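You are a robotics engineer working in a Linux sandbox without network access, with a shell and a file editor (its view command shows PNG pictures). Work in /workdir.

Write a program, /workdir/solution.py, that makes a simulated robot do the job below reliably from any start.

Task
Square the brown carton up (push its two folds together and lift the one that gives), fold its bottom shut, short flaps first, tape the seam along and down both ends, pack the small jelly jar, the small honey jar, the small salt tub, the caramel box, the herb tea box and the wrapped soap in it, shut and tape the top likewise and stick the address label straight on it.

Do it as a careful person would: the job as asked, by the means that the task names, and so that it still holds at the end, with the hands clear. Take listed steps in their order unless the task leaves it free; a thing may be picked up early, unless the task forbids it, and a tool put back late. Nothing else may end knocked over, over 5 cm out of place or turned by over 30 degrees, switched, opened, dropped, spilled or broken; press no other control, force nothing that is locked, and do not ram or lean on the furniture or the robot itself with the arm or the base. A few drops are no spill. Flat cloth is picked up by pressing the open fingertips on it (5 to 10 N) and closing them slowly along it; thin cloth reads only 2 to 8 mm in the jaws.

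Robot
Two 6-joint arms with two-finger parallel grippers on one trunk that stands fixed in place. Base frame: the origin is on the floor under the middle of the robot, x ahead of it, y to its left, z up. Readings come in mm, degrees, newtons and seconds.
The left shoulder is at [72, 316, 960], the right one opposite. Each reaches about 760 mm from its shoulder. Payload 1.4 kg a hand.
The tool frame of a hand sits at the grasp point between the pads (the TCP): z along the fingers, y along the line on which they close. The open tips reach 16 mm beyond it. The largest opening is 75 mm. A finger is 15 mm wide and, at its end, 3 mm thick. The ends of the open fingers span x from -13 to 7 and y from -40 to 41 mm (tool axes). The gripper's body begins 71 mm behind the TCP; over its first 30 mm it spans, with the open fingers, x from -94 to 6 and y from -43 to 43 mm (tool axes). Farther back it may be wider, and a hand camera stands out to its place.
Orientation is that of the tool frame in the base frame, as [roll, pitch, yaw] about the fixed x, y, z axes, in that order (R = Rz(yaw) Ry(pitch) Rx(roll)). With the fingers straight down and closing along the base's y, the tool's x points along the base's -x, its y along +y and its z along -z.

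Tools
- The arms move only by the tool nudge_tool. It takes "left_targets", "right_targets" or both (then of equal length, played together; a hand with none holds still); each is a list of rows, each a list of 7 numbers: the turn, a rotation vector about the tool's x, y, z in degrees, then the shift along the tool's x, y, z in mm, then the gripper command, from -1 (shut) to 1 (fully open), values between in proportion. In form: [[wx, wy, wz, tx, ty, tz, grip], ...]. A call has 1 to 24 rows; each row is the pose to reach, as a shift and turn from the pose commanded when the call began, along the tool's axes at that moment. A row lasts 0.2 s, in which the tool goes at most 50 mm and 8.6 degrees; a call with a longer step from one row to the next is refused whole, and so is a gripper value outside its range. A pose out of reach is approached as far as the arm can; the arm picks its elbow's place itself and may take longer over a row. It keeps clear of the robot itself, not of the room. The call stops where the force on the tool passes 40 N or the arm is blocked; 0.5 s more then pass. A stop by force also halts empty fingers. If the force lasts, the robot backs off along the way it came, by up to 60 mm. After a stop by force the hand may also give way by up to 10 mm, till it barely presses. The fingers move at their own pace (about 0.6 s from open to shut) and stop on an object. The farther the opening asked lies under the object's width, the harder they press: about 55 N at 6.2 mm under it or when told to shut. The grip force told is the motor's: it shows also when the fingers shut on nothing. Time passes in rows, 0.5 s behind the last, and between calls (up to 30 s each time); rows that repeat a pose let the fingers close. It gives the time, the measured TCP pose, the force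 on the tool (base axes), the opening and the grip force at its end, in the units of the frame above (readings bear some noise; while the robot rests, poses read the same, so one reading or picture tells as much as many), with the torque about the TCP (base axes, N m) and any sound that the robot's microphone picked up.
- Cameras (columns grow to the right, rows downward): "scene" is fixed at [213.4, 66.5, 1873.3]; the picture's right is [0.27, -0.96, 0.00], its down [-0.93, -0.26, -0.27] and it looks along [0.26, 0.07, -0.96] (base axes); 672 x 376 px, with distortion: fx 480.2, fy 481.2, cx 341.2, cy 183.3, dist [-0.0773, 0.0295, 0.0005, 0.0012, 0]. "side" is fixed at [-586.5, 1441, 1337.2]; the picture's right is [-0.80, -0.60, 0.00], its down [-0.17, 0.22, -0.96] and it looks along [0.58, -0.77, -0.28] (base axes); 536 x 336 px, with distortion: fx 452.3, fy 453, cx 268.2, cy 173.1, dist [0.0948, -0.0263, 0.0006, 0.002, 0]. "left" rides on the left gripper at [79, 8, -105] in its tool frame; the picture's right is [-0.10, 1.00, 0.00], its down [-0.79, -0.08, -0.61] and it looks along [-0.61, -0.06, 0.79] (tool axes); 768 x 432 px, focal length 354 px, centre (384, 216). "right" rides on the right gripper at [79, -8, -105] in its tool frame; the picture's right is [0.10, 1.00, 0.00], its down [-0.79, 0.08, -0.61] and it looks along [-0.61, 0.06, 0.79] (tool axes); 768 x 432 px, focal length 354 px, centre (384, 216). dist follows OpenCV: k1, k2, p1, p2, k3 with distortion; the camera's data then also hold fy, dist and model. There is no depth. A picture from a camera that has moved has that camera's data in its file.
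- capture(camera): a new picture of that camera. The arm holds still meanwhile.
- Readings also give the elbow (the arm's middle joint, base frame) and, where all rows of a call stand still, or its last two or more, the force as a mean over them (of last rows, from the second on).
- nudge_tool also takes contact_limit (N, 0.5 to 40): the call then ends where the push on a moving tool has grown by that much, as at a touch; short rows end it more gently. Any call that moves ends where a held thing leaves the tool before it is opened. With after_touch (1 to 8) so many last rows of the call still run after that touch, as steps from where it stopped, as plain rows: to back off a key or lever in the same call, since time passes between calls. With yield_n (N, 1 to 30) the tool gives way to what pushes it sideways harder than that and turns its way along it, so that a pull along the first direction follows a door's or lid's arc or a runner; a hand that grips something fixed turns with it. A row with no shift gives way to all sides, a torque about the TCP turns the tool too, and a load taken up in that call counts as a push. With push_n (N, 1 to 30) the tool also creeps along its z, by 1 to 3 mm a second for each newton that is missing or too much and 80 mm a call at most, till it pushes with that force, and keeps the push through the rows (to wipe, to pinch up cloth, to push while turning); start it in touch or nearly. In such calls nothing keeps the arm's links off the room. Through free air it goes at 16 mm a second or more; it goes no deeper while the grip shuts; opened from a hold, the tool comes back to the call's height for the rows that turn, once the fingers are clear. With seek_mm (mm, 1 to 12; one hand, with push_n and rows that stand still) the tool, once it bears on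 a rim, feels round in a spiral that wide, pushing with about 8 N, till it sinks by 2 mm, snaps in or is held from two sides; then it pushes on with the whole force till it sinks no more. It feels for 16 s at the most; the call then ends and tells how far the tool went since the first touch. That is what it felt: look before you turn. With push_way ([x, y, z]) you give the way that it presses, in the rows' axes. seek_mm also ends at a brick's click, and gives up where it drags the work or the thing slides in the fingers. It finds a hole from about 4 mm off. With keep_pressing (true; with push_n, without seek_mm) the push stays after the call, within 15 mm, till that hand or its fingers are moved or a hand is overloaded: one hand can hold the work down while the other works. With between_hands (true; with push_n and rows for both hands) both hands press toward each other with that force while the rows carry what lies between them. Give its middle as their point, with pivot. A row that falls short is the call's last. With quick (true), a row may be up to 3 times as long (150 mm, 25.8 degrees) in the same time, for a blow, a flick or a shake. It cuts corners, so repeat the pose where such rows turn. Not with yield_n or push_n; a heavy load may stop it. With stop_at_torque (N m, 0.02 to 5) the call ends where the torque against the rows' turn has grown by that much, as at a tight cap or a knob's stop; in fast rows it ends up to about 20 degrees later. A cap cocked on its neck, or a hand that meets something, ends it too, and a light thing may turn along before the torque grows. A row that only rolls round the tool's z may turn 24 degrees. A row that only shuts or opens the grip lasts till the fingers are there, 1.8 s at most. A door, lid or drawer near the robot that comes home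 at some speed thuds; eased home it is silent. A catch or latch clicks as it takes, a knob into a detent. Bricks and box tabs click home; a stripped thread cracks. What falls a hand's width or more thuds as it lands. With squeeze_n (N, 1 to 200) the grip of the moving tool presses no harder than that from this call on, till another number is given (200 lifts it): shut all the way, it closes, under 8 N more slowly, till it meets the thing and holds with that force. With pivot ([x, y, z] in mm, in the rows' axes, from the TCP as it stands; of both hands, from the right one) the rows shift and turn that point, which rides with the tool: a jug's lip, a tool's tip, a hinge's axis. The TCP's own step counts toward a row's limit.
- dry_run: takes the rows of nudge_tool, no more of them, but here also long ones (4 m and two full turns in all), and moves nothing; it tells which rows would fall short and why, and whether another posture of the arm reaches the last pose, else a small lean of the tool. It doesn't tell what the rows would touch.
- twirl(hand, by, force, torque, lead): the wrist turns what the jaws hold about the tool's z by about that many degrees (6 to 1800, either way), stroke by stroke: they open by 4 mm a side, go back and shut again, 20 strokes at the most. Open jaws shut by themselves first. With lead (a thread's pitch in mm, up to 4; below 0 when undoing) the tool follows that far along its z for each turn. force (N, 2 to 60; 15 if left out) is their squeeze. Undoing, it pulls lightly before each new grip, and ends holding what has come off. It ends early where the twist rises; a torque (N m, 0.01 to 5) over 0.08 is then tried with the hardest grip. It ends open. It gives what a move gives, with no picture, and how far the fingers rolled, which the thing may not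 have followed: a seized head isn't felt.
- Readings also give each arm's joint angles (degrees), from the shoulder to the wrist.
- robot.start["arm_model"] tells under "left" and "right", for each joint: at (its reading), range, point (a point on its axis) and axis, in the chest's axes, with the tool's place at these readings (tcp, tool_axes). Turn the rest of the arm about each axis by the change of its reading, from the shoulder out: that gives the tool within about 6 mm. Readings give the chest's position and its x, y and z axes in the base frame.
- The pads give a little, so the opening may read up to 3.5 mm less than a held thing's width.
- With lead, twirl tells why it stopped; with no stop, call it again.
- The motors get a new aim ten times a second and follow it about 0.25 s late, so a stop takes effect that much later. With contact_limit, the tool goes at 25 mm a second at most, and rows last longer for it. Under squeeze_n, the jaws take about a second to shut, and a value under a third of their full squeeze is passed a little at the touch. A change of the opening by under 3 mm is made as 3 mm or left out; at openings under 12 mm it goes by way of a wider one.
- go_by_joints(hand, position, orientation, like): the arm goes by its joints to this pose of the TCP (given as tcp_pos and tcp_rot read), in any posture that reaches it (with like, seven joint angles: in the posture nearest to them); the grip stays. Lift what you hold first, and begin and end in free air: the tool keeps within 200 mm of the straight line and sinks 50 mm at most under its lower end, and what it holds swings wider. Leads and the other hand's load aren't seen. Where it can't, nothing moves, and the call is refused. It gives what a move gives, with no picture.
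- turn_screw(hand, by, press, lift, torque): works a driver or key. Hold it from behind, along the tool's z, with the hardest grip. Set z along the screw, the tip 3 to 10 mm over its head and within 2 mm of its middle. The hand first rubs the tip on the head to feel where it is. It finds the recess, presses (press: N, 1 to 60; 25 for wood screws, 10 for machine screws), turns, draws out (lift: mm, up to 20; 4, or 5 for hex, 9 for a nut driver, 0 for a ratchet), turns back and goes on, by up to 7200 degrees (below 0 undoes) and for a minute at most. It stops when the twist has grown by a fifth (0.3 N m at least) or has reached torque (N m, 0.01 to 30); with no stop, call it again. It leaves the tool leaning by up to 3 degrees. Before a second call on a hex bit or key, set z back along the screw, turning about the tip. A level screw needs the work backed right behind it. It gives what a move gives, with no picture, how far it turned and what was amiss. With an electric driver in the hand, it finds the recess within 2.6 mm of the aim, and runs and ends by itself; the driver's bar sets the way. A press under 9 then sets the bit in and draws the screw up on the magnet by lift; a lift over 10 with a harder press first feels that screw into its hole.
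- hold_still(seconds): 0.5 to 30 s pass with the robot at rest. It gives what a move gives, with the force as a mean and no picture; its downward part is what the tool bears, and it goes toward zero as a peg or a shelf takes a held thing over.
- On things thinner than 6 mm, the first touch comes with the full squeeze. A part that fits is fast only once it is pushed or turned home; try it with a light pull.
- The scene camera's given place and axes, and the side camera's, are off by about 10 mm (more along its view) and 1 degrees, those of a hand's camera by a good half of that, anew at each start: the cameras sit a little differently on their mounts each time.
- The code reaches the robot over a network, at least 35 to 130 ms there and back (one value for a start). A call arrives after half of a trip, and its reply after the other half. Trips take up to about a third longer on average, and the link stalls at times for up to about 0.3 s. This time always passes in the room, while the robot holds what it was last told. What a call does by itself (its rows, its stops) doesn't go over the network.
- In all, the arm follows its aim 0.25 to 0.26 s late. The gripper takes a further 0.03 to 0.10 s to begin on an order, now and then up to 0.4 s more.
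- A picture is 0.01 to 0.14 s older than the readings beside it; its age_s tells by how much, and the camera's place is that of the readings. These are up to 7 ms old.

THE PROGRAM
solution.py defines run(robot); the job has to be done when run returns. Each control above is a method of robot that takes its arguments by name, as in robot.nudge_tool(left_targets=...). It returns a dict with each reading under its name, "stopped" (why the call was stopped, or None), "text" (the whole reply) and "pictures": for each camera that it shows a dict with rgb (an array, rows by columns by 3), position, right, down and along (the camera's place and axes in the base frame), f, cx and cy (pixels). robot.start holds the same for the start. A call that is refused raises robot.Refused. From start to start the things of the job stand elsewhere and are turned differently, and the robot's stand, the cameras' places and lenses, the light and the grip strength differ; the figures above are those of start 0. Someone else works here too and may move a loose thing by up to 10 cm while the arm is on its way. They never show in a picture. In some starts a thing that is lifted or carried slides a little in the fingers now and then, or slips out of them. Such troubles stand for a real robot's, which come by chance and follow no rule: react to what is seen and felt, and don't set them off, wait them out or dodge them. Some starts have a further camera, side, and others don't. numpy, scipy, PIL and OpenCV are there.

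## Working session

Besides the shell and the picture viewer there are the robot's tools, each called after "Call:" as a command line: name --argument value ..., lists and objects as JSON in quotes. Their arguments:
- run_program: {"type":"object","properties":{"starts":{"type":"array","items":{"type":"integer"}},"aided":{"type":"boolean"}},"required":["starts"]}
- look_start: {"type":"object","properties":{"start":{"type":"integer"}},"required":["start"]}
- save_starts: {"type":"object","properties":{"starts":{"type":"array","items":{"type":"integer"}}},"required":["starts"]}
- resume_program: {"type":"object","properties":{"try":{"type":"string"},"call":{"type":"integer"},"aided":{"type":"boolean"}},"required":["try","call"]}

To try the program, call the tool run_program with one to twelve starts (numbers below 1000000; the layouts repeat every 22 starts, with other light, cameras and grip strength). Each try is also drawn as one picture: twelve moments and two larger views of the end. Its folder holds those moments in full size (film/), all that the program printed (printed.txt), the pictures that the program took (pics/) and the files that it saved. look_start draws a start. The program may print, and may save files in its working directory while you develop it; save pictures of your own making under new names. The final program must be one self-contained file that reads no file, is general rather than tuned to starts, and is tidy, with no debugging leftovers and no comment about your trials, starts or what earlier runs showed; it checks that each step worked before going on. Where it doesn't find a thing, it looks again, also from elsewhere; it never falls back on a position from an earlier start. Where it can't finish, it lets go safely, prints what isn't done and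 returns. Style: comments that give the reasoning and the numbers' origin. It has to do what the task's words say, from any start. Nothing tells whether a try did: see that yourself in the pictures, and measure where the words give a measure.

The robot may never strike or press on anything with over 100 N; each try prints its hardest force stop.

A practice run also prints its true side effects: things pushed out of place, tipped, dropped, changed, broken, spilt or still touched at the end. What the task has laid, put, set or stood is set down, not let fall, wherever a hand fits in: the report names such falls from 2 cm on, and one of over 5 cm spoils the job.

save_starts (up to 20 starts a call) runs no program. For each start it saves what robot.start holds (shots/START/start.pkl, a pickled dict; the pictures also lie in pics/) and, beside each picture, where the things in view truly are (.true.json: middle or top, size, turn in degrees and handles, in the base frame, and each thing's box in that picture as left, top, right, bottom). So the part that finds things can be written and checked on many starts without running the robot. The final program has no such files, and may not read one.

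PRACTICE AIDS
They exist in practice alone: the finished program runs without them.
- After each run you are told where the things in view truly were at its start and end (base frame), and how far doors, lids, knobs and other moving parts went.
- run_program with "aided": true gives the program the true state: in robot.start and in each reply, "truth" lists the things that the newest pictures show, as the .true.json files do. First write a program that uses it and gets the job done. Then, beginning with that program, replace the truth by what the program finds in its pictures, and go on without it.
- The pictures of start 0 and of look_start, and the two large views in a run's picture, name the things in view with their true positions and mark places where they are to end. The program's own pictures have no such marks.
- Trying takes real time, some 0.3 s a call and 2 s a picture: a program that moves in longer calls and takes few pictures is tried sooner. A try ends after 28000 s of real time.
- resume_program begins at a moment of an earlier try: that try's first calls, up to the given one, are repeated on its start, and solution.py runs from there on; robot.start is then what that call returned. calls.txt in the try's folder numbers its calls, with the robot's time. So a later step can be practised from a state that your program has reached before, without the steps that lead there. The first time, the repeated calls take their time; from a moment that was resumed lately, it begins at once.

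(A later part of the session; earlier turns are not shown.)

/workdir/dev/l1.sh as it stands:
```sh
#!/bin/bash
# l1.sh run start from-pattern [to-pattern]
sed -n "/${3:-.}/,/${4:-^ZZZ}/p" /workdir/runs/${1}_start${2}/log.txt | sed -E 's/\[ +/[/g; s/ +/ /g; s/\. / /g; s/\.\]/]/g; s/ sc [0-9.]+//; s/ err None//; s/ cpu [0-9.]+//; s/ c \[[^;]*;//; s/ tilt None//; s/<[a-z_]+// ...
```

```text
truly, at the start (base frame, mm): brown carton middle [430.0, 125.0, 722.0], turned -61.0 degrees; small jelly jar middle [352.0, 292.0, 751.0], turned 175.0 degrees; brown carton inside top [390.0, 104.0, 798.0], turned -61.0 degrees; small honey jar middle [559.0, 305.0, 751.0], turned 135.0 degrees; small salt tub middle [415.0, 390.0, 750.0], turned -33.0 degrees; caramel box middle [382.0, -146.0, 750.0], turned 130.0 degrees; herb tea box middle [357.0, -278.0, 752.0], turned 31.0 degrees; wrapped soap middle [398.0, -442.0, 737.0], turned 177.0 degrees; address label middle [578.0, 424.0, 795.0], turned -72.0 degrees; brown carton left wall middle [413.0, 156.0, 728.0], turned to 2.0 degrees (shut 90.0, open 0.0); brown carton left bottom flap middle [338.0, 115.0, 728.0], turned to 0.0 degrees (shut 90.0, open 0.0); brown carton front bottom flap middle [352.0, 83.0, 722.0], turned to 0.0 degrees (shut 90.0, open 0.0); brown carton left top flap middle [487.0, 197.0, 728.0], turned to 0.0 degrees (shut 90.0, open 0.0); brown carton front top flap middle [507.0, 168.0, 722.0], turned to 0.0 degrees (shut 90.0, open 0.0); brown carton back bottom flap middle [423.0, -49.0, 731.0], turned to 0.0 degrees (shut 90.0, open 0.0); brown carton back wall middle [501.0, -6.0, 731.0], turned to 178.0 degrees (shut 90.0, open 0.0)
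truly, at the end (base frame, mm): brown carton middle [461.0, -118.0, 772.0], turned 146.0 degrees; small jelly jar middle [589.0, -67.0, 758.0], turned 59.0 degrees; brown carton inside top [503.0, -55.0, 728.0], turned 146.0 degrees; small honey jar middle [472.0, 20.0, 758.0], turned 121.0 degrees; small salt tub middle [528.0, -18.0, 753.0], turned -141.0 degrees; caramel box middle [429.0, -48.0, 757.0], turned 154.0 degrees; herb tea box middle [541.0, -125.0, 759.0], turned 51.0 degrees; wrapped soap middle [488.0, -79.0, 740.0], turned 145.0 degrees; address label middle [523.0, -26.0, 825.0], turned -124.0 degrees; brown carton front top flap middle [482.0, -87.0, 823.0], turned to 90.3 degrees (shut 90.0, open 0.0); brown carton right top flap middle [441.0, -12.0, 819.0], turned to 90.0 degrees (shut 90.0, open 0.0); brown carton right wall middle [409.0, 9.0, 772.0], turned to 88.7 degrees (shut 90.0, open 0.0); red tape gun middle [579.0, -301.0, 749.0], turned 56.0 degrees; brown carton left top flap middle [563.0, -95.0, 819.0], turned to 90.0 degrees (shut 90.0, open 0.0); brown carton front bottom flap middle [482.0, -87.0, 722.0], turned to 90.0 degrees (shut 90.0, open 0.0); label feeder middle [603.0, 432.0, 757.0], turned -72.0 degrees
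truly, parts that move: brown carton left wall turns from 90 (shut) to 0 (open) degrees: 2 at the start, 2 to 135 on the way, 88.7 at the end; brown carton left bottom flap turns from 90 (shut) to 0 (open) degrees: 0 at the start, -5.2 to 111.1 on the way, 89.7 at the end; brown carton front bottom flap turns from 90 (shut) to 0 (open) degrees: 0 at the start, 0 to 90.3 on the way, 90 at the end; brown carton left top flap turns from 90 (shut) to 0 (open) degrees: 0 at the start, 0 to 105.8 on the way, 90 at the end; brown carton front top flap turns from 90 (shut) to 0 (open) degrees: 0 at the start, -1.8 to 90.3 on the way, 90.3 at the end; brown carton back bottom flap turns from 90 (shut) to 0 (open) degrees: 0 at the start, -1.3 to 90.3 on the way, 90 at the end; brown carton back wall turns from 90 (shut) to 0 (open) degrees: 178 at the start, 45 to 178 on the way, 91.3 at the end; brown carton right bottom flap turns from 90 (shut) to 0 (open) degrees: -0 at the start, -0.1 to 114.4 on the way, 89.7 at the end
DONE 1049

start 98: the program ran to its end; ended at 418 s after 293 calls; force stops 0; side effects: none; picture: runs/115_start98/film.png
truly, at the start (base frame, mm): brown carton middle [485.0, 225.0, 722.0], turned -90.0 degrees; small jelly jar middle [508.0, 632.0, 751.0], turned -177.0 degrees; brown carton inside top [440.0, 225.0, 798.0], turned -90.0 degrees; small honey jar middle [442.0, 427.0, 751.0], turned -118.0 degrees; small salt tub middle [437.0, 659.0, 750.0], turned 89.0 degrees; caramel box middle [340.0, -223.0, 750.0], turned -92.0 degrees; herb tea box middle [360.0, -93.0, 752.0], turned -134.0 degrees; wrapped soap middle [357.0, -330.0, 737.0], turned -131.0 degrees; address label middle [555.0, 485.0, 795.0],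 turned -90.0 degrees; brown carton back bottom flap middle [396.0, 75.0, 731.0], turned to 0.0 degrees (shut 90.0, open 0.0); brown carton back wall middle [485.0, 75.0, 731.0], turned to 178.0 degrees (shut 90.0, open 0.0); brown carton left bottom flap middle [400.0, 260.0, 728.0], turned to 0.0 degrees (shut 90.0, open 0.0); brown carton front bottom flap middle [396.0, 225.0, 722.0], turned to 0.0 degrees (shut 90.0, open 0.0); brown carton left wall middle [485.0, 260.0, 728.0], turned to 2.0 degrees (shut 90.0, open 0.0); brown carton back top flap middle [574.0, 75.0, 731.0], turned to 0.0 degrees (shut 90.0, open 0.0); brown carton left top flap middle [570.0, 260.0, 728.0], turned to 0.0 degrees (shut 90.0, open 0.0)
truly, at the end (base frame, mm): brown carton middle [424.0, -108.0, 846.0], turned -31.0 degrees; small jelly jar middle [508.0, 632.0, 751.0], turned -177.0 degrees; brown carton inside top [463.0, -43.0, 891.0], turned -31.0 degrees; small honey jar middle [442.0, 427.0, 751.0], turned -118.0 degrees; small salt tub middle [437.0, 659.0, 750.0], turned 89.0 degrees; caramel box middle [374.0, -419.0, 750.0], turned -90.0 degrees; herb tea box middle [448.0, -373.0, 752.0], turned -133.0 degrees; wrapped soap middle [357.0, -330.0, 737.0], turned -131.0 degrees; address label middle [555.0, 485.0, 795.0], turned -90.0 degrees; brown carton front bottom flap middle [439.0, -82.0, 920.0], turned to 52.6 degrees (shut 90.0, open 0.0); brown carton left bottom flap middle [402.0, -7.0, 894.0], turned to 88.7 degrees (shut 90.0, open 0.0); brown carton left wall middle [370.0, 14.0, 846.0], turned to 87.7 degrees (shut 90.0, open 0.0); brown carton right bottom flap middle [530.0, -81.0, 894.0], turned to 88.7 degrees (shut 90.0, open 0.0); brown carton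 front top flap middle [424.0, -108.0, 758.0], turned to 0.6 degrees (shut 90.0, open 0.0); brown carton back bottom flap middle [492.0, -6.0, 920.0], turned to 52.7 degrees (shut 90.0, open 0.0); brown carton right wall middle [562.0, -102.0, 846.0], turned to 87.7 degrees (shut 90.0, open 0.0)
truly, parts that move: brown carton back bottom flap turns from 90 (shut) to 0 (open) degrees: 0 at the start, -1.4 to 90.3 on the way, 52.7 at the end; brown carton back wall turns from 90 (shut) to 0 (open) degrees: 178 at the start, 45 to 178 on the way, 92.3 at the end; brown carton left bottom flap turns from 90 (shut) to 0 (open) degrees: 0 at the start, -5.2 to 98.4 on the way, 88.7 at the end; brown carton front bottom flap turns from 90 (shut) to 0 (open) degrees: 0 at the start, -1.2 to 90.3 on the way, 52.6 at the end; brown carton left wall turns from 90 (shut) to 0 (open) degrees: 2 at the start, 2 to 135 on the way, 87.7 at the end; brown carton back top flap turns from 90 (shut) to 0 (open) degrees: 0 at the start, 0 to 1.3 on the way, 0.6 at the end; brown carton left top flap turns from 90 (shut) to 0 (open) degrees: 0 at the start, 0 to 0.8 on the way, 0.7 at the end; brown carton front top flap turns from 90 (shut) to 0 (open) degrees: 0 at the start, 0 to 2 on the way, 0.6 at the end
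FAILED seal Failed('the right hand cannot reach [ 850. -265.  833.]')

start 99: the program ran to its end; ended at 1054 s after 805 calls; force stops 0; side effects: none; picture: runs/115_start99/film.png
truly, at the start (base frame, mm): brown carton middle [553.0, 82.0, 722.0], turned -100.0 degrees; small jelly jar middle [502.0, 304.0, 751.0], turned -26.0 degrees; brown carton inside top [509.0, 89.0, 798.0], turned -100.0 degrees; small honey jar middle [534.0, 448.0, 751.0], turned -176.0 degrees; small salt tub middle [443.0, 480.0, 750.0], turned 1.0 degrees; caramel box middle [431.0, -258.0, 750.0], turned 178.0 degrees; herb tea box middle [385.0, -334.0, 752.0], turned 78.0 degrees; wrapped soap middle [442.0, -435.0, 737.0], turned 12.0 degrees; address label middle [657.0, 319.0, 795.0], turned -59.0 degrees; brown carton back bottom flap middle [439.0, -51.0, 731.0], turned to 0.0 degrees (shut 90.0, open 0.0); brown carton right bottom flap middle [437.0, -86.0, 724.0], turned to -0.0 degrees (shut 90.0, open 0.0); brown carton left bottom flap middle [475.0, 131.0, 728.0], turned to 0.0 degrees (shut 90.0, open 0.0); brown carton front bottom flap middle [465.0, 97.0, 722.0], turned to 0.0 degrees (shut 90.0, open 0.0); brown carton back wall middle [527.0, -66.0, 731.0], turned to 178.0 degrees (shut 90.0, open 0.0); brown carton left wall middle [559.0, 116.0, 728.0], turned to 2.0 degrees (shut 90.0, open 0.0); brown carton back top flap middle [614.0, -81.0, 731.0], turned to 0.0 degrees (shut 90.0, open 0.0)
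truly, at the end (base frame, mm): brown carton middle [452.0, -118.0, 772.0], turned 148.0 degrees; small jelly jar middle [574.0, -55.0, 758.0], turned 172.0 degrees; brown carton inside top [493.0, -53.0, 728.0], turned 148.0 degrees; small honey jar middle [462.0, 9.0, 758.0], turned -59.0 degrees; small salt tub middle [527.0, -18.0, 755.0], turned -86.0 degrees; caramel box middle [418.0, -46.0, 757.0], turned -121.0 degrees; herb tea box middle [532.0, -118.0, 759.0], turned 142.0 degrees; wrapped soap middle [479.0, -76.0, 740.0], turned -33.0 degrees; address label middle [512.0, -20.0, 825.0], turned -122.0 degrees; brown carton front top flap middle [472.0, -86.0, 823.0], turned to 90.3 degrees (shut 90.0, open 0.0); brown carton right top flap middle [429.0, -13.0, 819.0], turned to 90.0 degrees (shut 90.0, open 0.0); brown carton right wall middle [396.0, 7.0, 772.0], turned to 88.6 degrees (shut 90.0, open 0.0); brown carton left top flap middle [553.0, -91.0, 819.0], turned to 90.0 degrees (shut 90.0, open 0.0); brown carton front bottom flap middle [472.0, -86.0, 722.0], turned to 90.0 degrees (shut 90.0, open 0.0); brown carton back top flap middle [510.0, -18.0, 823.0], turned to 90.3 degrees (shut 90.0, open 0.0)
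truly, parts that move: brown carton back bottom flap turns from 90 (shut) to 0 (open) degrees: 0 at the start, -1.3 to 90.3 on the way, 90 at the end; brown carton right bottom flap turns from 90 (shut) to 0 (open) degrees: -0 at the start, -0 to 115.6 on the way, 89.7 at the end; brown carton left bottom flap turns from 90 (shut) to 0 (open) degrees: 0 at the start, -4.7 to 103.5 on the way, 89.7 at the end; brown carton front bottom flap turns from 90 (shut) to 0 (open) degrees: 0 at the start, -0.2 to 90.3 on the way, 90 at the end; brown carton back wall turns from 90 (shut) to 0 (open) degrees: 178 at the start, 45 to 178 on the way, 91.4 at the end; brown carton left wall turns from 90 (shut) to 0 (open) degrees: 2 at the start, 2 to 135 on the way, 88.6 at the end; brown carton back top flap turns from 90 (shut) to 0 (open) degrees: 0 at the start, -0.7 to 90.3 on the way, 90.3 at the end; brown carton right wall turns from 90 (shut) to 0 (open) degrees: 2 at the start, 2 to 135 on the way, 88.6 at the end
DONE 1054

start 100: the program ran to its end; ended at 1142 s after 894 calls; force stops 0; side effects: none; picture: runs/115_start100/film.png
truly, at the start (base frame, mm): brown carton middle [344.0, 114.0, 722.0], turned -86.0 degrees; small jelly jar middle [409.0, 344.0, 751.0], turned 69.0 degrees; brown carton inside top [300.0, 112.0, 798.0], turned -86.0 degrees; small honey jar middle [318.0, 343.0, 751.0], turned -179.0 degrees; small salt tub middle [325.0, 498.0, 750.0], turned -127.0 degrees; caramel box middle [338.0, -197.0, 750.0], turned 148.0 degrees; herb tea box middle [325.0, -322.0, 752.0], turned 38.0 degrees; wrapped soap middle [316.0, -418.0, 737.0], turned 86.0 degrees; address label middle [634.0, 353.0, 795.0], turned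 -98.0 degrees; brown carton back bottom flap middle [265.0, -41.0, 731.0], turned to 0.0 degrees (shut 90.0, open 0.0); brown carton back wall middle [354.0, -35.0, 731.0], turned to 178.0 degrees (shut 90.0, open 0.0); brown carton front bottom flap middle [256.0, 109.0, 722.0], turned to 0.0 degrees (shut 90.0, open 0.0); brown carton back top flap middle [442.0, -30.0, 731.0], turned to 0.0 degrees (shut 90.0, open 0.0); brown carton left bottom flap middle [257.0, 144.0, 728.0], turned to 0.0 degrees (shut 90.0, open 0.0); brown carton left wall middle [342.0, 149.0, 728.0], turned to 2.0 degrees (shut 90.0, open 0.0); brown carton left top flap middle [427.0, 155.0, 728.0], turned to 0.0 degrees (shut 90.0, open 0.0)
truly, at the end (base frame, mm): brown carton middle [461.0, -123.0, 772.0], turned 148.0 degrees; small jelly jar middle [590.0, -68.0, 758.0], turned -131.0 degrees; brown carton inside top [502.0, -58.0, 728.0], turned 148.0 degrees; small honey jar middle [472.0, 11.0, 758.0], turned 86.0 degrees; small salt tub middle [531.0, -17.0, 753.0], turned 140.0 degrees; caramel box middle [423.0, -57.0, 757.0], turned 149.0 degrees; herb tea box middle [537.0, -131.0, 759.0], turned 58.0 degrees; wrapped soap middle [488.0, -79.0, 740.0], turned 57.0 degrees; address label middle [521.0, -28.0, 825.0], turned -122.0 degrees; brown carton front top flap middle [481.0, -90.0, 823.0], turned to 90.3 degrees (shut 90.0, open 0.0); brown carton right top flap middle [438.0, -17.0, 819.0], turned to 90.0 degrees (shut 90.0, open 0.0); red tape gun middle [560.0, -338.0, 749.0], turned 39.0 degrees; brown carton right wall middle [406.0, 3.0, 772.0], turned to 88.6 degrees (shut 90.0, open 0.0); brown carton front bottom flap middle [481.0, -90.0, 722.0], turned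 to 90.0 degrees (shut 90.0, open 0.0); brown carton left top flap middle [563.0, -96.0, 819.0], turned to 90.0 degrees (shut 90.0, open 0.0)
truly, parts that move: brown carton back bottom flap turns from 90 (shut) to 0 (open) degrees: 0 at the start, -6.3 to 90.3 on the way, 90 at the end; brown carton back wall turns from 90 (shut) to 0 (open) degrees: 178 at the start, 45 to 178 on the way, 91.4 at the end; brown carton front bottom flap turns from 90 (shut) to 0 (open) degrees: 0 at the start, -4.4 to 90.3 on the way, 90 at the end; brown carton back top flap turns from 90 (shut) to 0 (open) degrees: 0 at the start, -2.7 to 90.3 on the way, 90.3 at the end; brown carton left bottom flap turns from 90 (shut) to 0 (open) degrees: 0 at the start, -4.1 to 101.4 on the way, 89.7 at the end; brown carton left wall turns from 90 (shut) to 0 (open) degrees: 2 at the start, 2 to 135 on the way, 88.6 at the end; brown carton left top flap turns from 90 (shut) to 0 (open) degrees: 0 at the start, 0 to 105.3 on the way, 90 at the end; brown carton front top flap turns from 90 (shut) to 0 (open) degrees: 0 at the start, -1.8 to 90.3 on the way, 90.3 at the end
DONE 1142

start 103: the program ran to its end; ended at 1011 s after 812 calls; force stops 0; side effects: none; picture: runs/115_start103/film.png
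truly, at the start (base frame, mm): brown carton middle [514.0, 193.0, 722.0], turned -101.0 degrees; small jelly jar middle [414.0, 375.0, 751.0], turned 143.0 degrees; brown carton inside top [470.0, 201.0, 798.0], turned -101.0 degrees; small honey jar middle [425.0, 481.0, 751.0], turned 60.0 degrees; small salt tub middle [606.0, 549.0, 750.0], turned -17.0 degrees; caramel box middle [449.0, -266.0, 750.0], turned 98.0 degrees; herb tea box middle [405.0, -102.0, 752.0], turned -83.0 degrees; wrapped soap middle [424.0, -353.0, 737.0], turned 176.0 degrees; address label middle [705.0, 432.0, 795.0], turned -123.0 degrees; brown carton left bottom flap middle [438.0, 244.0, 728.0], turned to 0.0 degrees (shut 90.0, open 0.0); brown carton front bottom flap middle [427.0, 210.0, 722.0], turned to 0.0 degrees (shut 90.0, open 0.0); brown carton back bottom flap middle [398.0, 63.0, 731.0], turned to 0.0 degrees (shut 90.0, open 0.0); brown carton left wall middle [521.0, 227.0, 728.0], turned to 2.0 degrees (shut 90.0, open 0.0); brown carton right bottom flap middle [395.0, 28.0, 724.0], turned to -0.0 degrees (shut 90.0, open 0.0); brown carton back wall middle [485.0, 46.0, 731.0], turned to 178.0 degrees (shut 90.0, open 0.0); brown carton left top flap middle [604.0, 211.0, 728.0], turned to 0.0 degrees (shut 90.0, open 0.0)
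truly, at the end (base frame, mm): brown carton middle [457.0, -117.0, 772.0], turned 147.0 degrees; small jelly jar middle [588.0, -63.0, 758.0], turned 135.0 degrees; small honey jar middle [469.0, 21.0, 758.0], turned -38.0 degrees; small salt tub middle [526.0, -12.0, 753.0], turned -117.0 degrees; caramel box middle [429.0, -45.0, 757.0], turned 151.0 degrees; herb tea box middle [535.0, -122.0, 759.0], turned -34.0 degrees; wrapped soap middle [487.0, -76.0, 740.0], turned 148.0 degrees; address label middle [523.0, -26.0, 825.0], turned -123.0 degrees; brown carton front top flap middle [478.0, -85.0, 823.0], turned to 90.3 degrees (shut 90.0, open 0.0); brown carton right top flap middle [437.0, -11.0, 819.0], turned to 90.0 degrees (shut 90.0, open 0.0); brown carton right wall middle [404.0, 10.0, 772.0], turned to 88.6 degrees (shut 90.0, open 0.0); brown carton left top flap middle [559.0, -93.0, 819.0], turned to 90.0 degrees (shut 90.0, open 0.0); brown carton front bottom flap middle [478.0, -85.0, 722.0], turned to 90.0 degrees (shut 90.0, open 0.0); brown carton back top flap middle [517.0, -19.0, 823.0], turned to 90.3 degrees (shut 90.0, open 0.0)
truly, parts that move: brown carton left bottom flap turns from 90 (shut) to 0 (open) degrees: 0 at the start, -5.3 to 112.9 on the way, 89.7 at the end; brown carton front bottom flap turns from 90 (shut) to 0 (open) degrees: 0 at the start, -2.3 to 90.3 on the way, 90 at the end; brown carton back bottom flap turns from 90 (shut) to 0 (open) degrees: 0 at the start, -0.8 to 90.3 on the way, 90 at the end; brown carton left wall turns from 90 (shut) to 0 (open) degrees: 2 at the start, 2 to 135 on the way, 88.6 at the end; brown carton right bottom flap turns from 90 (shut) to 0 (open) degrees: -0 at the start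, -0 to 117.4 on the way, 89.7 at the end; brown carton back wall turns from 90 (shut) to 0 (open) degrees: 178 at the start, 45 to 178 on the way, 91.4 at the end; brown carton left top flap turns from 90 (shut) to 0 (open) degrees: 0 at the start, 0 to 104.9 on the way, 90 at the end; brown carton right wall turns from 90 (shut) to 0 (open) degrees: 2 at the start, 2 to 135 on the way, 88.6 at the end
DONE 1011

start 104: the program ran to its end; ended at 1011 s after 812 calls; force stops 0; side effects: none; picture: runs/115_start104/film.png
truly, at the start (base frame, mm): brown carton middle [555.0, 119.0, 722.0], turned -107.0 degrees; small jelly jar middle [539.0, 518.0, 751.0], turned -166.0 degrees; brown carton inside top [512.0, 132.0, 798.0], turned -107.0 degrees; small honey jar middle [384.0, 335.0, 751.0], turned -179.0 degrees; small salt tub middle [412.0, 531.0, 750.0], turned 56.0 degrees; caramel box middle [450.0, -200.0, 750.0], turned -94.0 degrees; herb tea box middle [382.0, -212.0, 752.0], turned 163.0 degrees; wrapped soap middle [409.0, -370.0, 737.0], turned -78.0 degrees; address label middle [605.0, 385.0, 795.0], turned -90.0 degrees; brown carton back bottom flap middle [426.0, 1.0, 731.0], turned to 0.0 degrees (shut 90.0, open 0.0); brown carton right bottom flap middle [420.0, -34.0, 724.0], turned to -0.0 degrees (shut 90.0, open 0.0); brown carton left bottom flap middle [484.0, 177.0, 728.0], turned to 0.0 degrees (shut 90.0, open 0.0); brown carton front bottom flap middle [470.0, 145.0, 722.0], turned to 0.0 degrees (shut 90.0, open 0.0); brown carton back wall middle [511.0, -25.0, 731.0], turned to 178.0 degrees (shut 90.0, open 0.0); brown carton left wall middle [565.0, 152.0, 728.0], turned to 2.0 degrees (shut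 90.0, open 0.0); brown carton back top flap middle [596.0, -51.0, 731.0], turned to 0.0 degrees (shut 90.0, open 0.0)
truly, at the end (base frame, mm): brown carton middle [469.0, -118.0, 772.0], turned 150.0 degrees; small jelly jar middle [593.0, -51.0, 758.0], turned 53.0 degrees; brown carton inside top [508.0, -52.0, 728.0], turned 150.0 degrees; small honey jar middle [468.0, 17.0, 758.0], turned 93.0 degrees; small salt tub middle [525.0, -14.0, 753.0], turned -4.0 degrees; caramel box middle [428.0, -58.0, 757.0], turned -32.0 degrees; herb tea box middle [539.0, -123.0, 759.0], turned -31.0 degrees; wrapped soap middle [493.0, -77.0, 740.0], turned -32.0 degrees; address label middle [524.0, -21.0, 825.0], turned -120.0 degrees; brown carton front top flap middle [488.0, -85.0, 823.0], turned to 90.3 degrees (shut 90.0, open 0.0); brown carton right top flap middle [443.0, -13.0, 819.0], turned to 90.0 degrees (shut 90.0, open 0.0); brown carton right wall middle [410.0, 5.0, 772.0], turned to 88.8 degrees (shut 90.0, open 0.0); brown carton front bottom flap middle [488.0, -85.0, 722.0], turned to 90.0 degrees (shut 90.0, open 0.0); brown carton left top flap middle [570.0, -88.0, 819.0], turned to 90.0 degrees (shut 90.0, open 0.0)
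truly, parts that move: brown carton back bottom flap turns from 90 (shut) to 0 (open) degrees: 0 at the start, -1.5 to 90.3 on the way, 90 at the end; brown carton right bottom flap turns from 90 (shut) to 0 (open) degrees: -0 at the start, -0 to 118.6 on the way, 89.7 at the end; brown carton left bottom flap turns from 90 (shut) to 0 (open) degrees: 0 at the start, -2.6 to 120 on the way, 89.7 at the end; brown carton front bottom flap turns from 90 (shut) to 0 (open) degrees: 0 at the start, -1.3 to 90.3 on the way, 90 at the end; brown carton back wall turns from 90 (shut) to 0 (open) degrees: 178 at the start, 45 to 178 on the way, 91.2 at the end; brown carton left wall turns from 90 (shut) to 0 (open) degrees: 2 at the start, 2 to 135 on the way, 88.8 at the end; brown carton back top flap turns from 90 (shut) to 0 (open) degrees: 0 at the start, -1.8 to 90.3 on the way, 90.3 at the end; brown carton right wall turns from 90 (shut) to 0 (open) degrees: 2 at the start, 2 to 135 on the way, 88.8 at the end
DONE 1011
```

```bash
cd /workdir; dev/l1.sh 115 90 'CKPT survey' 'CKPT open' | grep -v "^#" | head -14; dev/l1.sh 115 90 'CKPT open' | grep -E "saw (car[a]|herb|soap|tape)|Failed|CKPT|!" | cut -c1-130; echo; dev/l1.sh 115 98 'CKPT survey' 'CKPT open' | grep -v "^#" | head -14; dev/l1.sh 115 98 'CKPT open' | grep -E "saw (car[a]|herb|soap|tape)|Failed|CKPT|!" | cut -c1-130; dev/l1.sh 115 98 'CKPT seal ' | tail -22 | cut -c1-130
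```

```text
CKPT survey call 0 t 0
 flat carton [523 -31 -75] err [-0.3 1.4 0.7] 0.82 2335
 instruction board [810 -100 0] 0.0 0
 tape gun [585 -476 49] err [-2.4 2.5 0.7] 0.85 681
 label [696 326 -32] err [-2.4 1.3 -0.1] 0.98 466
 herb tea box [436 -355 25] err [-0.8 2 -0.1] 0.95 320
 jelly jar [498 254 1] err [-0.1 0.1 0 ] 0.81 343
 salt tub [418 253 -3] err [1 -0.9 0 ] 0.72 262
 caramel box [398 -212 -5] err [-0.1 1.3 -0.7] 0.96 313
 honey jar [541 455 -4] err [-1.7 -0.5 0 ] 0.9 181
 soap [412 -450 24] err [0.1 2.9 0.6] 0.97 127
fence -640.0 edge 367.88427015667963 [-1.1 -4.8 -7 -0.3 -0.1 0 ]
CKPT open call 32 t 33
CKPT open call 32 t 33
 saw tape gun [587 -475 49] moved 2 sup 0.78/122 err [-0.2 3.5 0.9] 
 saw caramel box [399 -212 -4] moved 1 sup 0.98/61 err [0.9 1.3 -0.4] 
CKPT stand call 145 t 228
CKPT fold call 157 t 246
CKPT long call 209 t 294
CKPT seal call 243 t 325
 saw tape gun [571 -478 49] moved 4 sup 0.87/188 err [-2.9 -0.8 1 ] 
 ! 325 heard: snap
CKPT turn call 351 t 476
CKPT pack call 407 t 548
 saw caramel box [425 -559 -5] moved 5 sup 0.94/92 err [0.8 1 -0.1] 
 ! 487 stopped in row 4 (right hand): the held thing left the tool; the commanded pose is now the measured one stopped in row 4 (r
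 ! Failed: the right hand cannot reach [857 -217 835]

CKPT survey call 0 t 0
 flat carton [484 148 -90] err [-0.5 -2.1 -0.1] 0.9 2306
 instruction board [750 150 0] 0.0 0
 tape gun [541 -269 46] err [-4.5 -0.2 0.6] 0.83 857
 label [556 481 0] err [1.1 -3.6 0 ] 0.93 170
 herb tea box [360 -93 47] err [-0.1 -0.1 0.6] 0.9 591
 jelly jar [511 629 -7] err [3 -3.3 0 ] 1.0 82
 salt tub [439 656 10] err [1.8 -2.9 0 ] 0.95 155
 caramel box [339 -223 88] err [-0.6 0.4 0.4] 0.99 335
 honey jar [444 424 -3] err [2.2 -3.4 0 ] 0.96 131
 soap [348 -337 49] err [-8.8 -7.3 0.5] 0.48 107
fence -500.0 edge 309.41038257369996 [2.3 -3.3 -29.7 -0.8 -0.4 -0.4]
CKPT open call 32 t 36
CKPT open call 32 t 36
 saw tape gun [540 -269 45] moved 1 sup 0.73/99 err [-4.9 0.4 0.5] 
 saw herb tea box [360 -92 46] moved 1 sup 0.97/73 err [0 1 0.2] 
 saw caramel box [338 -222 89] moved 2 sup 0.99/78 err [-2.1 0.9 0.6] 
CKPT stand call 127 t 213
CKPT fold call 139 t 232
CKPT long call 192 t 284
CKPT seal call 226 t 318
 saw tape gun [598 -348 61] moved 5 sup 0.78/152 err [-2.4 -3.2 0.1] 
 ! 255 stopped in row 19 (right hand): the held thing left the tool; the commanded pose is now the measured one heard: thud stoppe
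 ! Failed: the tape gun slipped out
 ! Failed: the right hand cannot reach [850 -265 833]
#262 go | r [620 -307 828] e[-1 0 1] f[-0 -0.4 -0.2] g0
#263 go | r [304 -232 987] e[-2 1 0] f[0.5 -0 -0.8] g75
#266 go | l [305 233 985] e[-1 0 -2] f[-0.1 -0.4 1.1] g75
 recognise on flaps [0.61, 0.72] [495 -27 -43 86 86 87 56 57]
#270 go | r [573 -237 928] e[-2 0 0] f[-0.9 -0.4 1.6] g75
#272 go | r [306 -233 986] e[0 0 -1] f[0.1 -0.2 0.1] g75
 saw carton [494 -27 -43 86 85 87 56 58] moved 0 sup 0.74/254 cin [491, -24, 891] yaw -44.0; bb=53 fb=53 lb=89 rb=89 ft=1 lt=1 lw=
 tape 7 12 10 0 0 0 4 12 10 4 0 1
 recognise on flaps [0.74] [495 -27 -43 86 85 88 56 57]
 standing [56 57]
#282 go | l [504 103 836] e[1 2 1] f[-0.2 -1.9 -1.8] g0
#283 shove | l [485 85 821] e[-4 -1 -13] f[0.5 -0.4 0.8] g0
#284 shove | l [485 76 842] e[4 0 7] f[0.1 -0.8 0.4] g0
#285 shove | l [472 68 834] e[-1 0 -1] f[0.3 -0.9 -0.3] g0
#286 shove | l [466 59 836] e[1 0 1] f[0 -0.9 -0.6] g0
#287 shove | l [463 57 835] e[0 1 0] f[0.1 -1.2 -1 ] g0
#288 shove | l [462 56 835] e[0 -1 0] f[0.1 -0.9 -0.6] g0
#289 shove | l [477 71 838] e[1 0 3] f[-0.1 0.2 -0.8] g0
#290 go | l [304 234 985] e[-2 1 -2] f[0.4 -0 -0.1] g75
 saw carton [468 -44 -31 88 84 87 56 58] moved 13 sup 0.84/319 cin [463, -43, 891] yaw -31.0; bb=53 fb=53 lb=89 rb=89 ft=1 lw=88 r
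 ! Failed: the right hand cannot reach [850 -265 833]
FAILED seal the right hand cannot reach [850 -265 833]
```

```bash
cd /workdir; sed -n '1,/^LONG, SHORT/p' src/d_things.py; grep -nE "^def (vivid|orange|leaf|gold|red|amber|white|brown|blue|grey|hue)" -A4 src/c_see.py | cut -d- -f2- | grep -v "^[0-9]*-*$" | cut -c1-160 | head -60
```

```text
# =====================================================================================
# The things of the job. Sizes are measured; colour classes take
# warm = (r - b) / sum, green = (2 g - r - b) / sum and the brightness, all against the table.
# =====================================================================================
def card(warm, green, bright):
    return ramp(warm, 0.04, 0.18)


def lit_card(warm, green, bright):
    return np.clip(warm * bright / 0.22, 0, 1.3)


def brown(warm, green, bright):
    return np.minimum(ramp(warm, 0.05, 0.11), ramp(abs(green), 0.11, 0.07))


def vivid(warm, green, bright):
    return ramp(np.hypot(warm, green), 0.03, 0.17)


def grey(warm, green, bright):
    return np.minimum(ramp(np.hypot(warm, green), 0.07, 0.035), ramp(bright, 1.7, 1.3))


def gold(warm, green, bright):
    return np.minimum(ramp(warm, 0.07, 0.13), ramp(green, 0.045, 0.085))


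def amber(warm, green, bright):
    return np.minimum(ramp(warm, 0.15, 0.25), ramp(green, -0.03, 0.01))


def orange(warm, green, bright):
    return np.minimum(ramp(warm, 0.22, 0.3), ramp(abs(green + 0.07), 0.09, 0.05))


def red(warm, green, bright):
    return ramp(green, -0.12, -0.22)


def blue(warm, green, bright):
    return ramp(warm, -0.05, -0.16)


def leaf(warm, green, bright):
    return ramp(green - warm, 0.03, 0.13)


def white(warm, green, bright):
    return np.minimum(ramp(bright, 0.95, 1.65), ramp(np.hypot(warm, green), 0.13, 0.07))


def dark(warm, green, bright):
    return np.minimum(ramp(bright, 0.9, 0.7), ramp(warm, 0.0, -0.06))


LONG, SHORT, FLAP, CARD = 220.0, 150.0, 76.0, 4.0
```

```bash
cd /workdir; ls; wc -l src/*.py; cat dev/l1.sh; dev/l1.sh 115 90 'CKPT pack' | tail -40
```

```text
build.py
chk.py
dev
mont.py
pics
runs
shots
solution.py
src
src_107
src_108
src_112
src_114
src_115
start0
v
   226 src/a_geom.py
   345 src/b_arm.py
   301 src/c_see.py
   344 src/d_things.py
   171 src/e_survey.py
   127 src/f_carry.py
   339 src/g_open.py
   374 src/h_fold.py
   357 src/i_tape.py
    71 src/j_turn.py
   134 src/k_pack.py
   103 src/l_label.py
    57 src/z_run.py
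  2949 total
#!/bin/bash
# l1.sh run start from-pattern [to-pattern]
sed -n "/${3:-.}/,/${4:-^ZZZ}/p" /workdir/runs/${1}_start${2}/log.txt | sed -E 's/\[ +/[/g; s/ +/ /g; s/\. / /g; s/\.\]/]/g; s/ sc [0-9.]+//; s/ err None//; s/ cpu [0-9.]+//; s/ c \[[^;]*;//; s/ tilt None//; s/<[a-z_]+//; s/ [a-z]+=0\b//g; s/ [a-z]+=-0\b//g; s/^(#[0-9]+) t[0-9]+/\1/' | cut -c1-170
 short -1 gap 50.5
#455 stow<> | l [453 65 765] e[-1 -1 3] f[0.8 0.9 -2.1] g50
#456 stow<> | l [453 67 763] e[-1 1 1] f[0.5 0.5 -1.8] g61
#457 stow<> | l [461 51 961] e[-1 1 -3] f[-0.2 0.4 2.4] g61
 ITEMS cin [477.0, -3.0, 728.0] jelly[77 38 30] t0 honey[-61 38 30] t0
#459 go | l [425 405 824] e[-3 2 -1] f[-0 0.1 1.1] g75
 saw salt tub [429 410 4] moved 5 sup 0.77/65 err [-0.2 0.2 0 ] 
#461 take | l [429 411 755] e[0 2 0] f[0.1 0.2 -2.8] g75
#462 take | l [428 410 754] e[-1 2 -1] f[0.1 0.2 -2.2] g50
#463 take | l [426 409 833] e[-3 1 -2] f[-0 0.1 3.7] g50
#464 go | l [487 18 976] e[-1 1 0] f[0.6 -0.8 -2.8] g50
 saw carton [475 -0 -36 91 4 3 3 2] moved 3 sup 0.78/289 cin [477, -3, 728] yaw 143.0; bt=1 ft=-1 lt=1 rt=1 bw=92 lw=88 rw=88
#468 stow<> | l [488 21 966] e[1 1 -4] f[0.6 -0.2 0.1] g50
#469 stow<> | l [489 22 952] e[1 1 4] f[0.7 -0.6 -3.3] g50
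#470 stow<> | l [487 23 925] e[-1 1 -1] f[0.1 -0.1 -0.8] g50
#471 stow<> | l [487 24 907] e[-1 2 3] f[-0.2 0.2 -0.8] g50
#472 stow<> | l [487 25 885] e[-1 2 4] f[-0.2 0.4 -0.4] g50
#473 stow<> | l [487 24 861] e[0 1 1] f[0.4 0 -1.8] g50
#474 stow<> | l [493 31 839] e[-1 0 2] f[0.1 0.3 -0.2] g50
#475 stow<> | l [494 31 816] e[-1 0 1] f[0.5 0.2 -1.6] g50
#476 stow<> | l [504 23 797] e[2 -1 4] f[0.5 -0.1 -0.8] g50
#477 stow<> | l [507 20 780] e[2 -4 6] f[0.6 0.4 -2.2] g50
 short 7 gap 49.7
#478 stow<> | l [506 21 770] e[2 -2 3] f[0.5 0.3 -1.9] g50
#479 stow<> | l [505 22 768] e[1 -2 1] f[0.5 0.2 -1.8] g60
#480 stow<> | l [488 20 966] e[0 0 -4] f[-0.2 0.4 1.9] g60
 ITEMS cin [477.0, -3.0, 728.0] jelly[77 39 30] t0 salt [7 46 27] t4 honey[-61 37 30] t0
#482 go | l [307 234 987] e[0 1 0] f[0.3 0.2 -0.4] g75
#483 go | r [429 -559 828] e[1 0 3] f[0.1 -1 -3.6] g74
 saw caramel box [425 -559 -5] moved 5 sup 0.94/92 err [0.8 1 -0.1] 
#485 take | r [423 -561 756] e[-2 1 1] f[-0.1 -0.7 -2.8] g74
#486 take | r [422 -562 754] e[-2 1 -2] f[-0.1 -0.5 -1.9] g51
 ! 487 stopped in row 4 (right hand): the held thing left the tool; the commanded pose is now the measured one stopped in row 4 (right hand): the held thing left the tool
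#487 take | r [424 -564 836] e[0 0 0] f[0 0 -0] g45
#489 go | r [418 13 975] e[-2 2 3] f[0.7 0.6 -3.1] g0
 anchored [1.2 -0.5 0.7 -1 -1.5 -0.5] 674
 saw carton [476 -2 -36 91 1 2 0 1] moved 2 sup 0.81/301 cin [477, -3, 728] yaw 143.0; rb=90 bt=1 ft=-1 lt=1 rt=1 bw=92 rw=88
#494 go | r [307 -234 987] e[1 -1 0] f[0.3 0.6 -0.1] g74
 ! Failed: the right hand cannot reach [857 -217 835]
FAILED pack the right hand cannot reach [857 -217 835]
```

```bash
cd /workdir; cat src/e_survey.py
```

```text
# =====================================================================================
# Looking round. The hands take pictures of the flat carton from very different postures:
# as it must come out at one place in all of them, they tell each arm's errors.
# =====================================================================================
# Postures of the right hand, which the left one takes mirrored: TCP, then lean ahead, lean aside, spin, yaw.
REST = (240, -330, 990, 5, 0, 0, 0)
NEAR, FAR = (310, -350, 975, -6, 0, 0, -8), (400, -320, 960, 5, 10, -35, 0)
WIDE, WIDE_FAR = (310, -500, 990, 0, 0, 0, -35), (420, -480, 980, 10, 0, -20, -20)  # the left side has no fence
SIDEWAYS, AHEAD, ROLLED = (350, -290, 935, 0, 40, 30, 0), (290, -300, 980, 40, -10, 20, 0), (340, -300, 950, 40, 20, 100, 0)
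ACROSS, OVER, BEYOND = (350, -30, 910, 30, 40, -30, 0), (330, -40, 920, 20, -20, 30, 0), (490, -40, 950, 40, 10, 90, 0)
WATCH = (300, -240, 1000, 25, 0, 0, 48)  # shows the middle of the table and doesn't hide it from above
ASIDE = (300, -335, 1000, 25, 0, 0, 56)  # the same, and clear of the other hand with the carton
ROUND = ((WIDE, NEAR), (WIDE_FAR, FAR), (SIDEWAYS, ACROSS), (ROLLED, OVER), (ROLLED, BEYOND), (AHEAD, ROLLED),
         (OVER, ROLLED), (BEYOND, AHEAD), (ACROSS, SIDEWAYS), (NEAR, REST))


def posture(arm, numbers):
    x, y, z, ahead, aside, spin, yaw = numbers
    return V(x, y * arm.side, z), tool(ahead, aside * arm.side, spin * arm.side, yaw * arm.side)


def rest(bot, *arms, grip=None):
    """Takes the hands out of the way of the work and of the scene camera."""
    for arm in arms or bot.arms:
        if norm(arm.aim[0] - posture(arm, REST)[0]) > 5:
            bot.go(arm, *posture(arm, REST), grip)


def look_round(bot):
    views = []
    for pair in ((REST, REST),) + ROUND:
        moved = [arm for arm, new in zip(bot.arms, pair) if norm(arm.aim[0] - posture(arm, new)[0]) > 5]
        bot.move_both(*[(*posture(arm, new), 1) for arm, new in zip(bot.arms, pair)], by_joints=True)
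        views += [bot.look(arm) for arm in moved + [None] * (not views)]
    return views


def calibrate(bot, views, things, reaches):
    fit(views, things, bot.things, reaches, calibrate=True)
    for view in views:
        view.place()


def rough_errors(arm, views, sheet):
    """Draws errors at random, ever nearer to the best so far: the fit needs the sheet within 30 px to begin with."""
    rims = [rim(185 + out, 127 + out, 10) for out in (-30, -12, 12, 30)]
    points, signs = local(sheet.x, np.concatenate(rims)), np.repeat((1, 1, -1, -1), len(rims[0]))
    random = np.random.default_rng(0)

    def merit(error):
        for view in views:
            view.eye, view.axes = view.pose(error)
        total, count = sightings(views, card, points)
        return signs @ (total - count / 2) - norm((error - arm.usual) / arm.spread) ** 2

    for scale in (0.7, 0.5, 0.4, 0.3, 0.2):
        arm.error[:] = max([arm.error, *arm.error + scale * arm.spread * random.normal(size=(50, len(arm.error)))], key=merit)


def survey(bot, views):
    for arm in bot.arms:
        find_mount(arm, [v for v in views if v.arm is arm])
    for view in views:
        view.place()
    bot.carton = Sheet()
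    poses = grid(np.arange(250, 720, 12), np.arange(-350, 400, 12), Sheet.yaws)
    score = bot.carton.search(views[:5], poses)
    if score.max() < 0.25:
        raise Failed('the flat carton is not to be seen')
    bot.carton.x = poses[score.argmax()]
    bot.things = [bot.carton]
    fit([view for view in views if not view.arm], bot.things, reaches=(12, 8, 5))
    for arm in bot.arms:
        rough_errors(arm, [view for view in views if view.arm is arm], bot.carton)
    calibrate(bot, views, bot.things, (30, 20, 12))
    calibrate(bot, views, bot.things, (8, 5, 3))
    bot.board, bot.gun, bot.label, bot.items = Board(), Gun(), Label(), [Item(name) for name in GOODS]
    bot.fence = find_fence(views)
    bot.room.append(block((600, bot.fence - 100, 1000), (900, 100, 1000)))
    for thing in [bot.board, bot.gun, bot.label] + bot.items:
        locate(bot, views, thing)
        bot.things.append(thing)
    calibrate(bot, views, [t for t in bot.things if t is not bot.board and t.x is not None], (4, 3, 3))
    for thing in bot.things:
        if thing.x is None and thing is not bot.board:
            look_for(bot, thing, views, bot.arms)
    # The table reaches at least as near to the robot as what lies on it.
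    bot.edge = min(corners(bot.carton.blocks()[0])[:, 0].min() + 15, min(item.p[0] for item in bot.items) - 30)


def watch(bot, *arms, where=WATCH):
    """Takes the hands to where they see the work."""
    for arm in arms:
        if norm(arm.aim[0] - posture(arm, where)[0]) > 5:
            bot.go(arm, *posture(arm, where), 1)


def look_for(bot, thing, views, arms):
    """Searches for a thing with more and more pictures from these arms: for what is carried, on the whole table."""
    for pair in ((WATCH, WATCH), (WIDE, NEAR), (WIDE_FAR, FAR), (SIDEWAYS, ACROSS)):
        for arm in arms:
            bot.go(arm, *posture(arm, pair[arm is bot.right]), 1)
        views = views + [bot.look(camera) for camera in (None, *arms)]
        if locate(bot, views, thing, None if isinstance(thing, (Item, Gun)) else thing.x, 230):
            return
    raise Failed(f'the {thing.name} is not to be seen')


def follow(bot, thing, *cameras):
    """Finds a thing afresh, as it may have been moved, and tells how far.

    A camera is an arm, or None for the scene. If the arms had to go and look for it, the answer is infinite.
    """
    before = thing.x
    views = [bot.look(camera) for camera in cameras]
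    if not thing.confirm(views, bot.things, before[:3]) or thing.support < 0.57:
        thing.x = before
        views += [bot.look(camera) for camera in (None, *bot.arms) if camera not in cameras]
        if not locate(bot, views, thing, before):
            look_for(bot, thing, [], [arm for arm in cameras if arm])
            return np.inf
    return norm(thing.x[:2] - before[:2])


def glance(bot, *cameras):
    """Follows the carton while a hand partly hides it, and tells whether it could.

    With so little outline a fit may settle beside the truth, so it is begun from several poses.
    """
    carton, before, views, fits = bot.carton, bot.carton.x, [bot.look(camera) for camera in cameras], []
    for shift in np.r_[[0 * X], np.diag((14, 14, 9)), -np.diag((14, 14, 9))]:
        carton.x = before
        fits.append((carton.confirm(views, bot.things, before[:3] + rot(Z, before[2]) @ shift), carton.support, carton.x))
    good, carton.support, x = max(fits, key=lambda found: found[:2])
    carton.x = x if good else before
    return good


def recognise(bot, *cartons):
    """Looks which of these ways the carton stands, each with its likely place, the expected one first. Gives the pictures."""
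    watch(bot, *bot.arms)
    views = [bot.look(camera) for camera in (None, *bot.arms)]

    def merit(carton):
        bot.things[0] = bot.carton = carton
        return locate(bot, views, carton, carton.x) * carton.support

    merits = [merit(cartons[0])]
    if merits[0] < 0.75:
        merits += [merit(carton) - 0.05 for carton in cartons[1:]]
    bot.things[0] = bot.carton = cartons[np.argmax(merits)]
    LOG('    recognise', bot.carton.state, np.round(merits, 2).tolist(), bot.carton.x.round())  #D
    if max(merits) <= 0:
        look_for(bot, bot.carton, views, bot.arms)
    return views


def hover(bot, thing, poses, also=(), within=20):
    """Takes hands to their poses(), which depend on where the thing is, and looks from there until it has stayed put.

    poses() gives {arm: (place, tool axes, grip, the point of the tool)}.
    """
    settled = False
    for _ in range(5):
        for arm, (*pose, point) in poses().items():
            bot.go(arm, *pose, point=point)
        before = thing.x
        if settled or follow(bot, thing, None, *poses(), *also) < within:
            return
        settled = norm(thing.x[:2] - before[:2]) < 10  # it is there, but only to be made out from farther off
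    raise Failed(f'the {thing.name} does not stay in its place')
```

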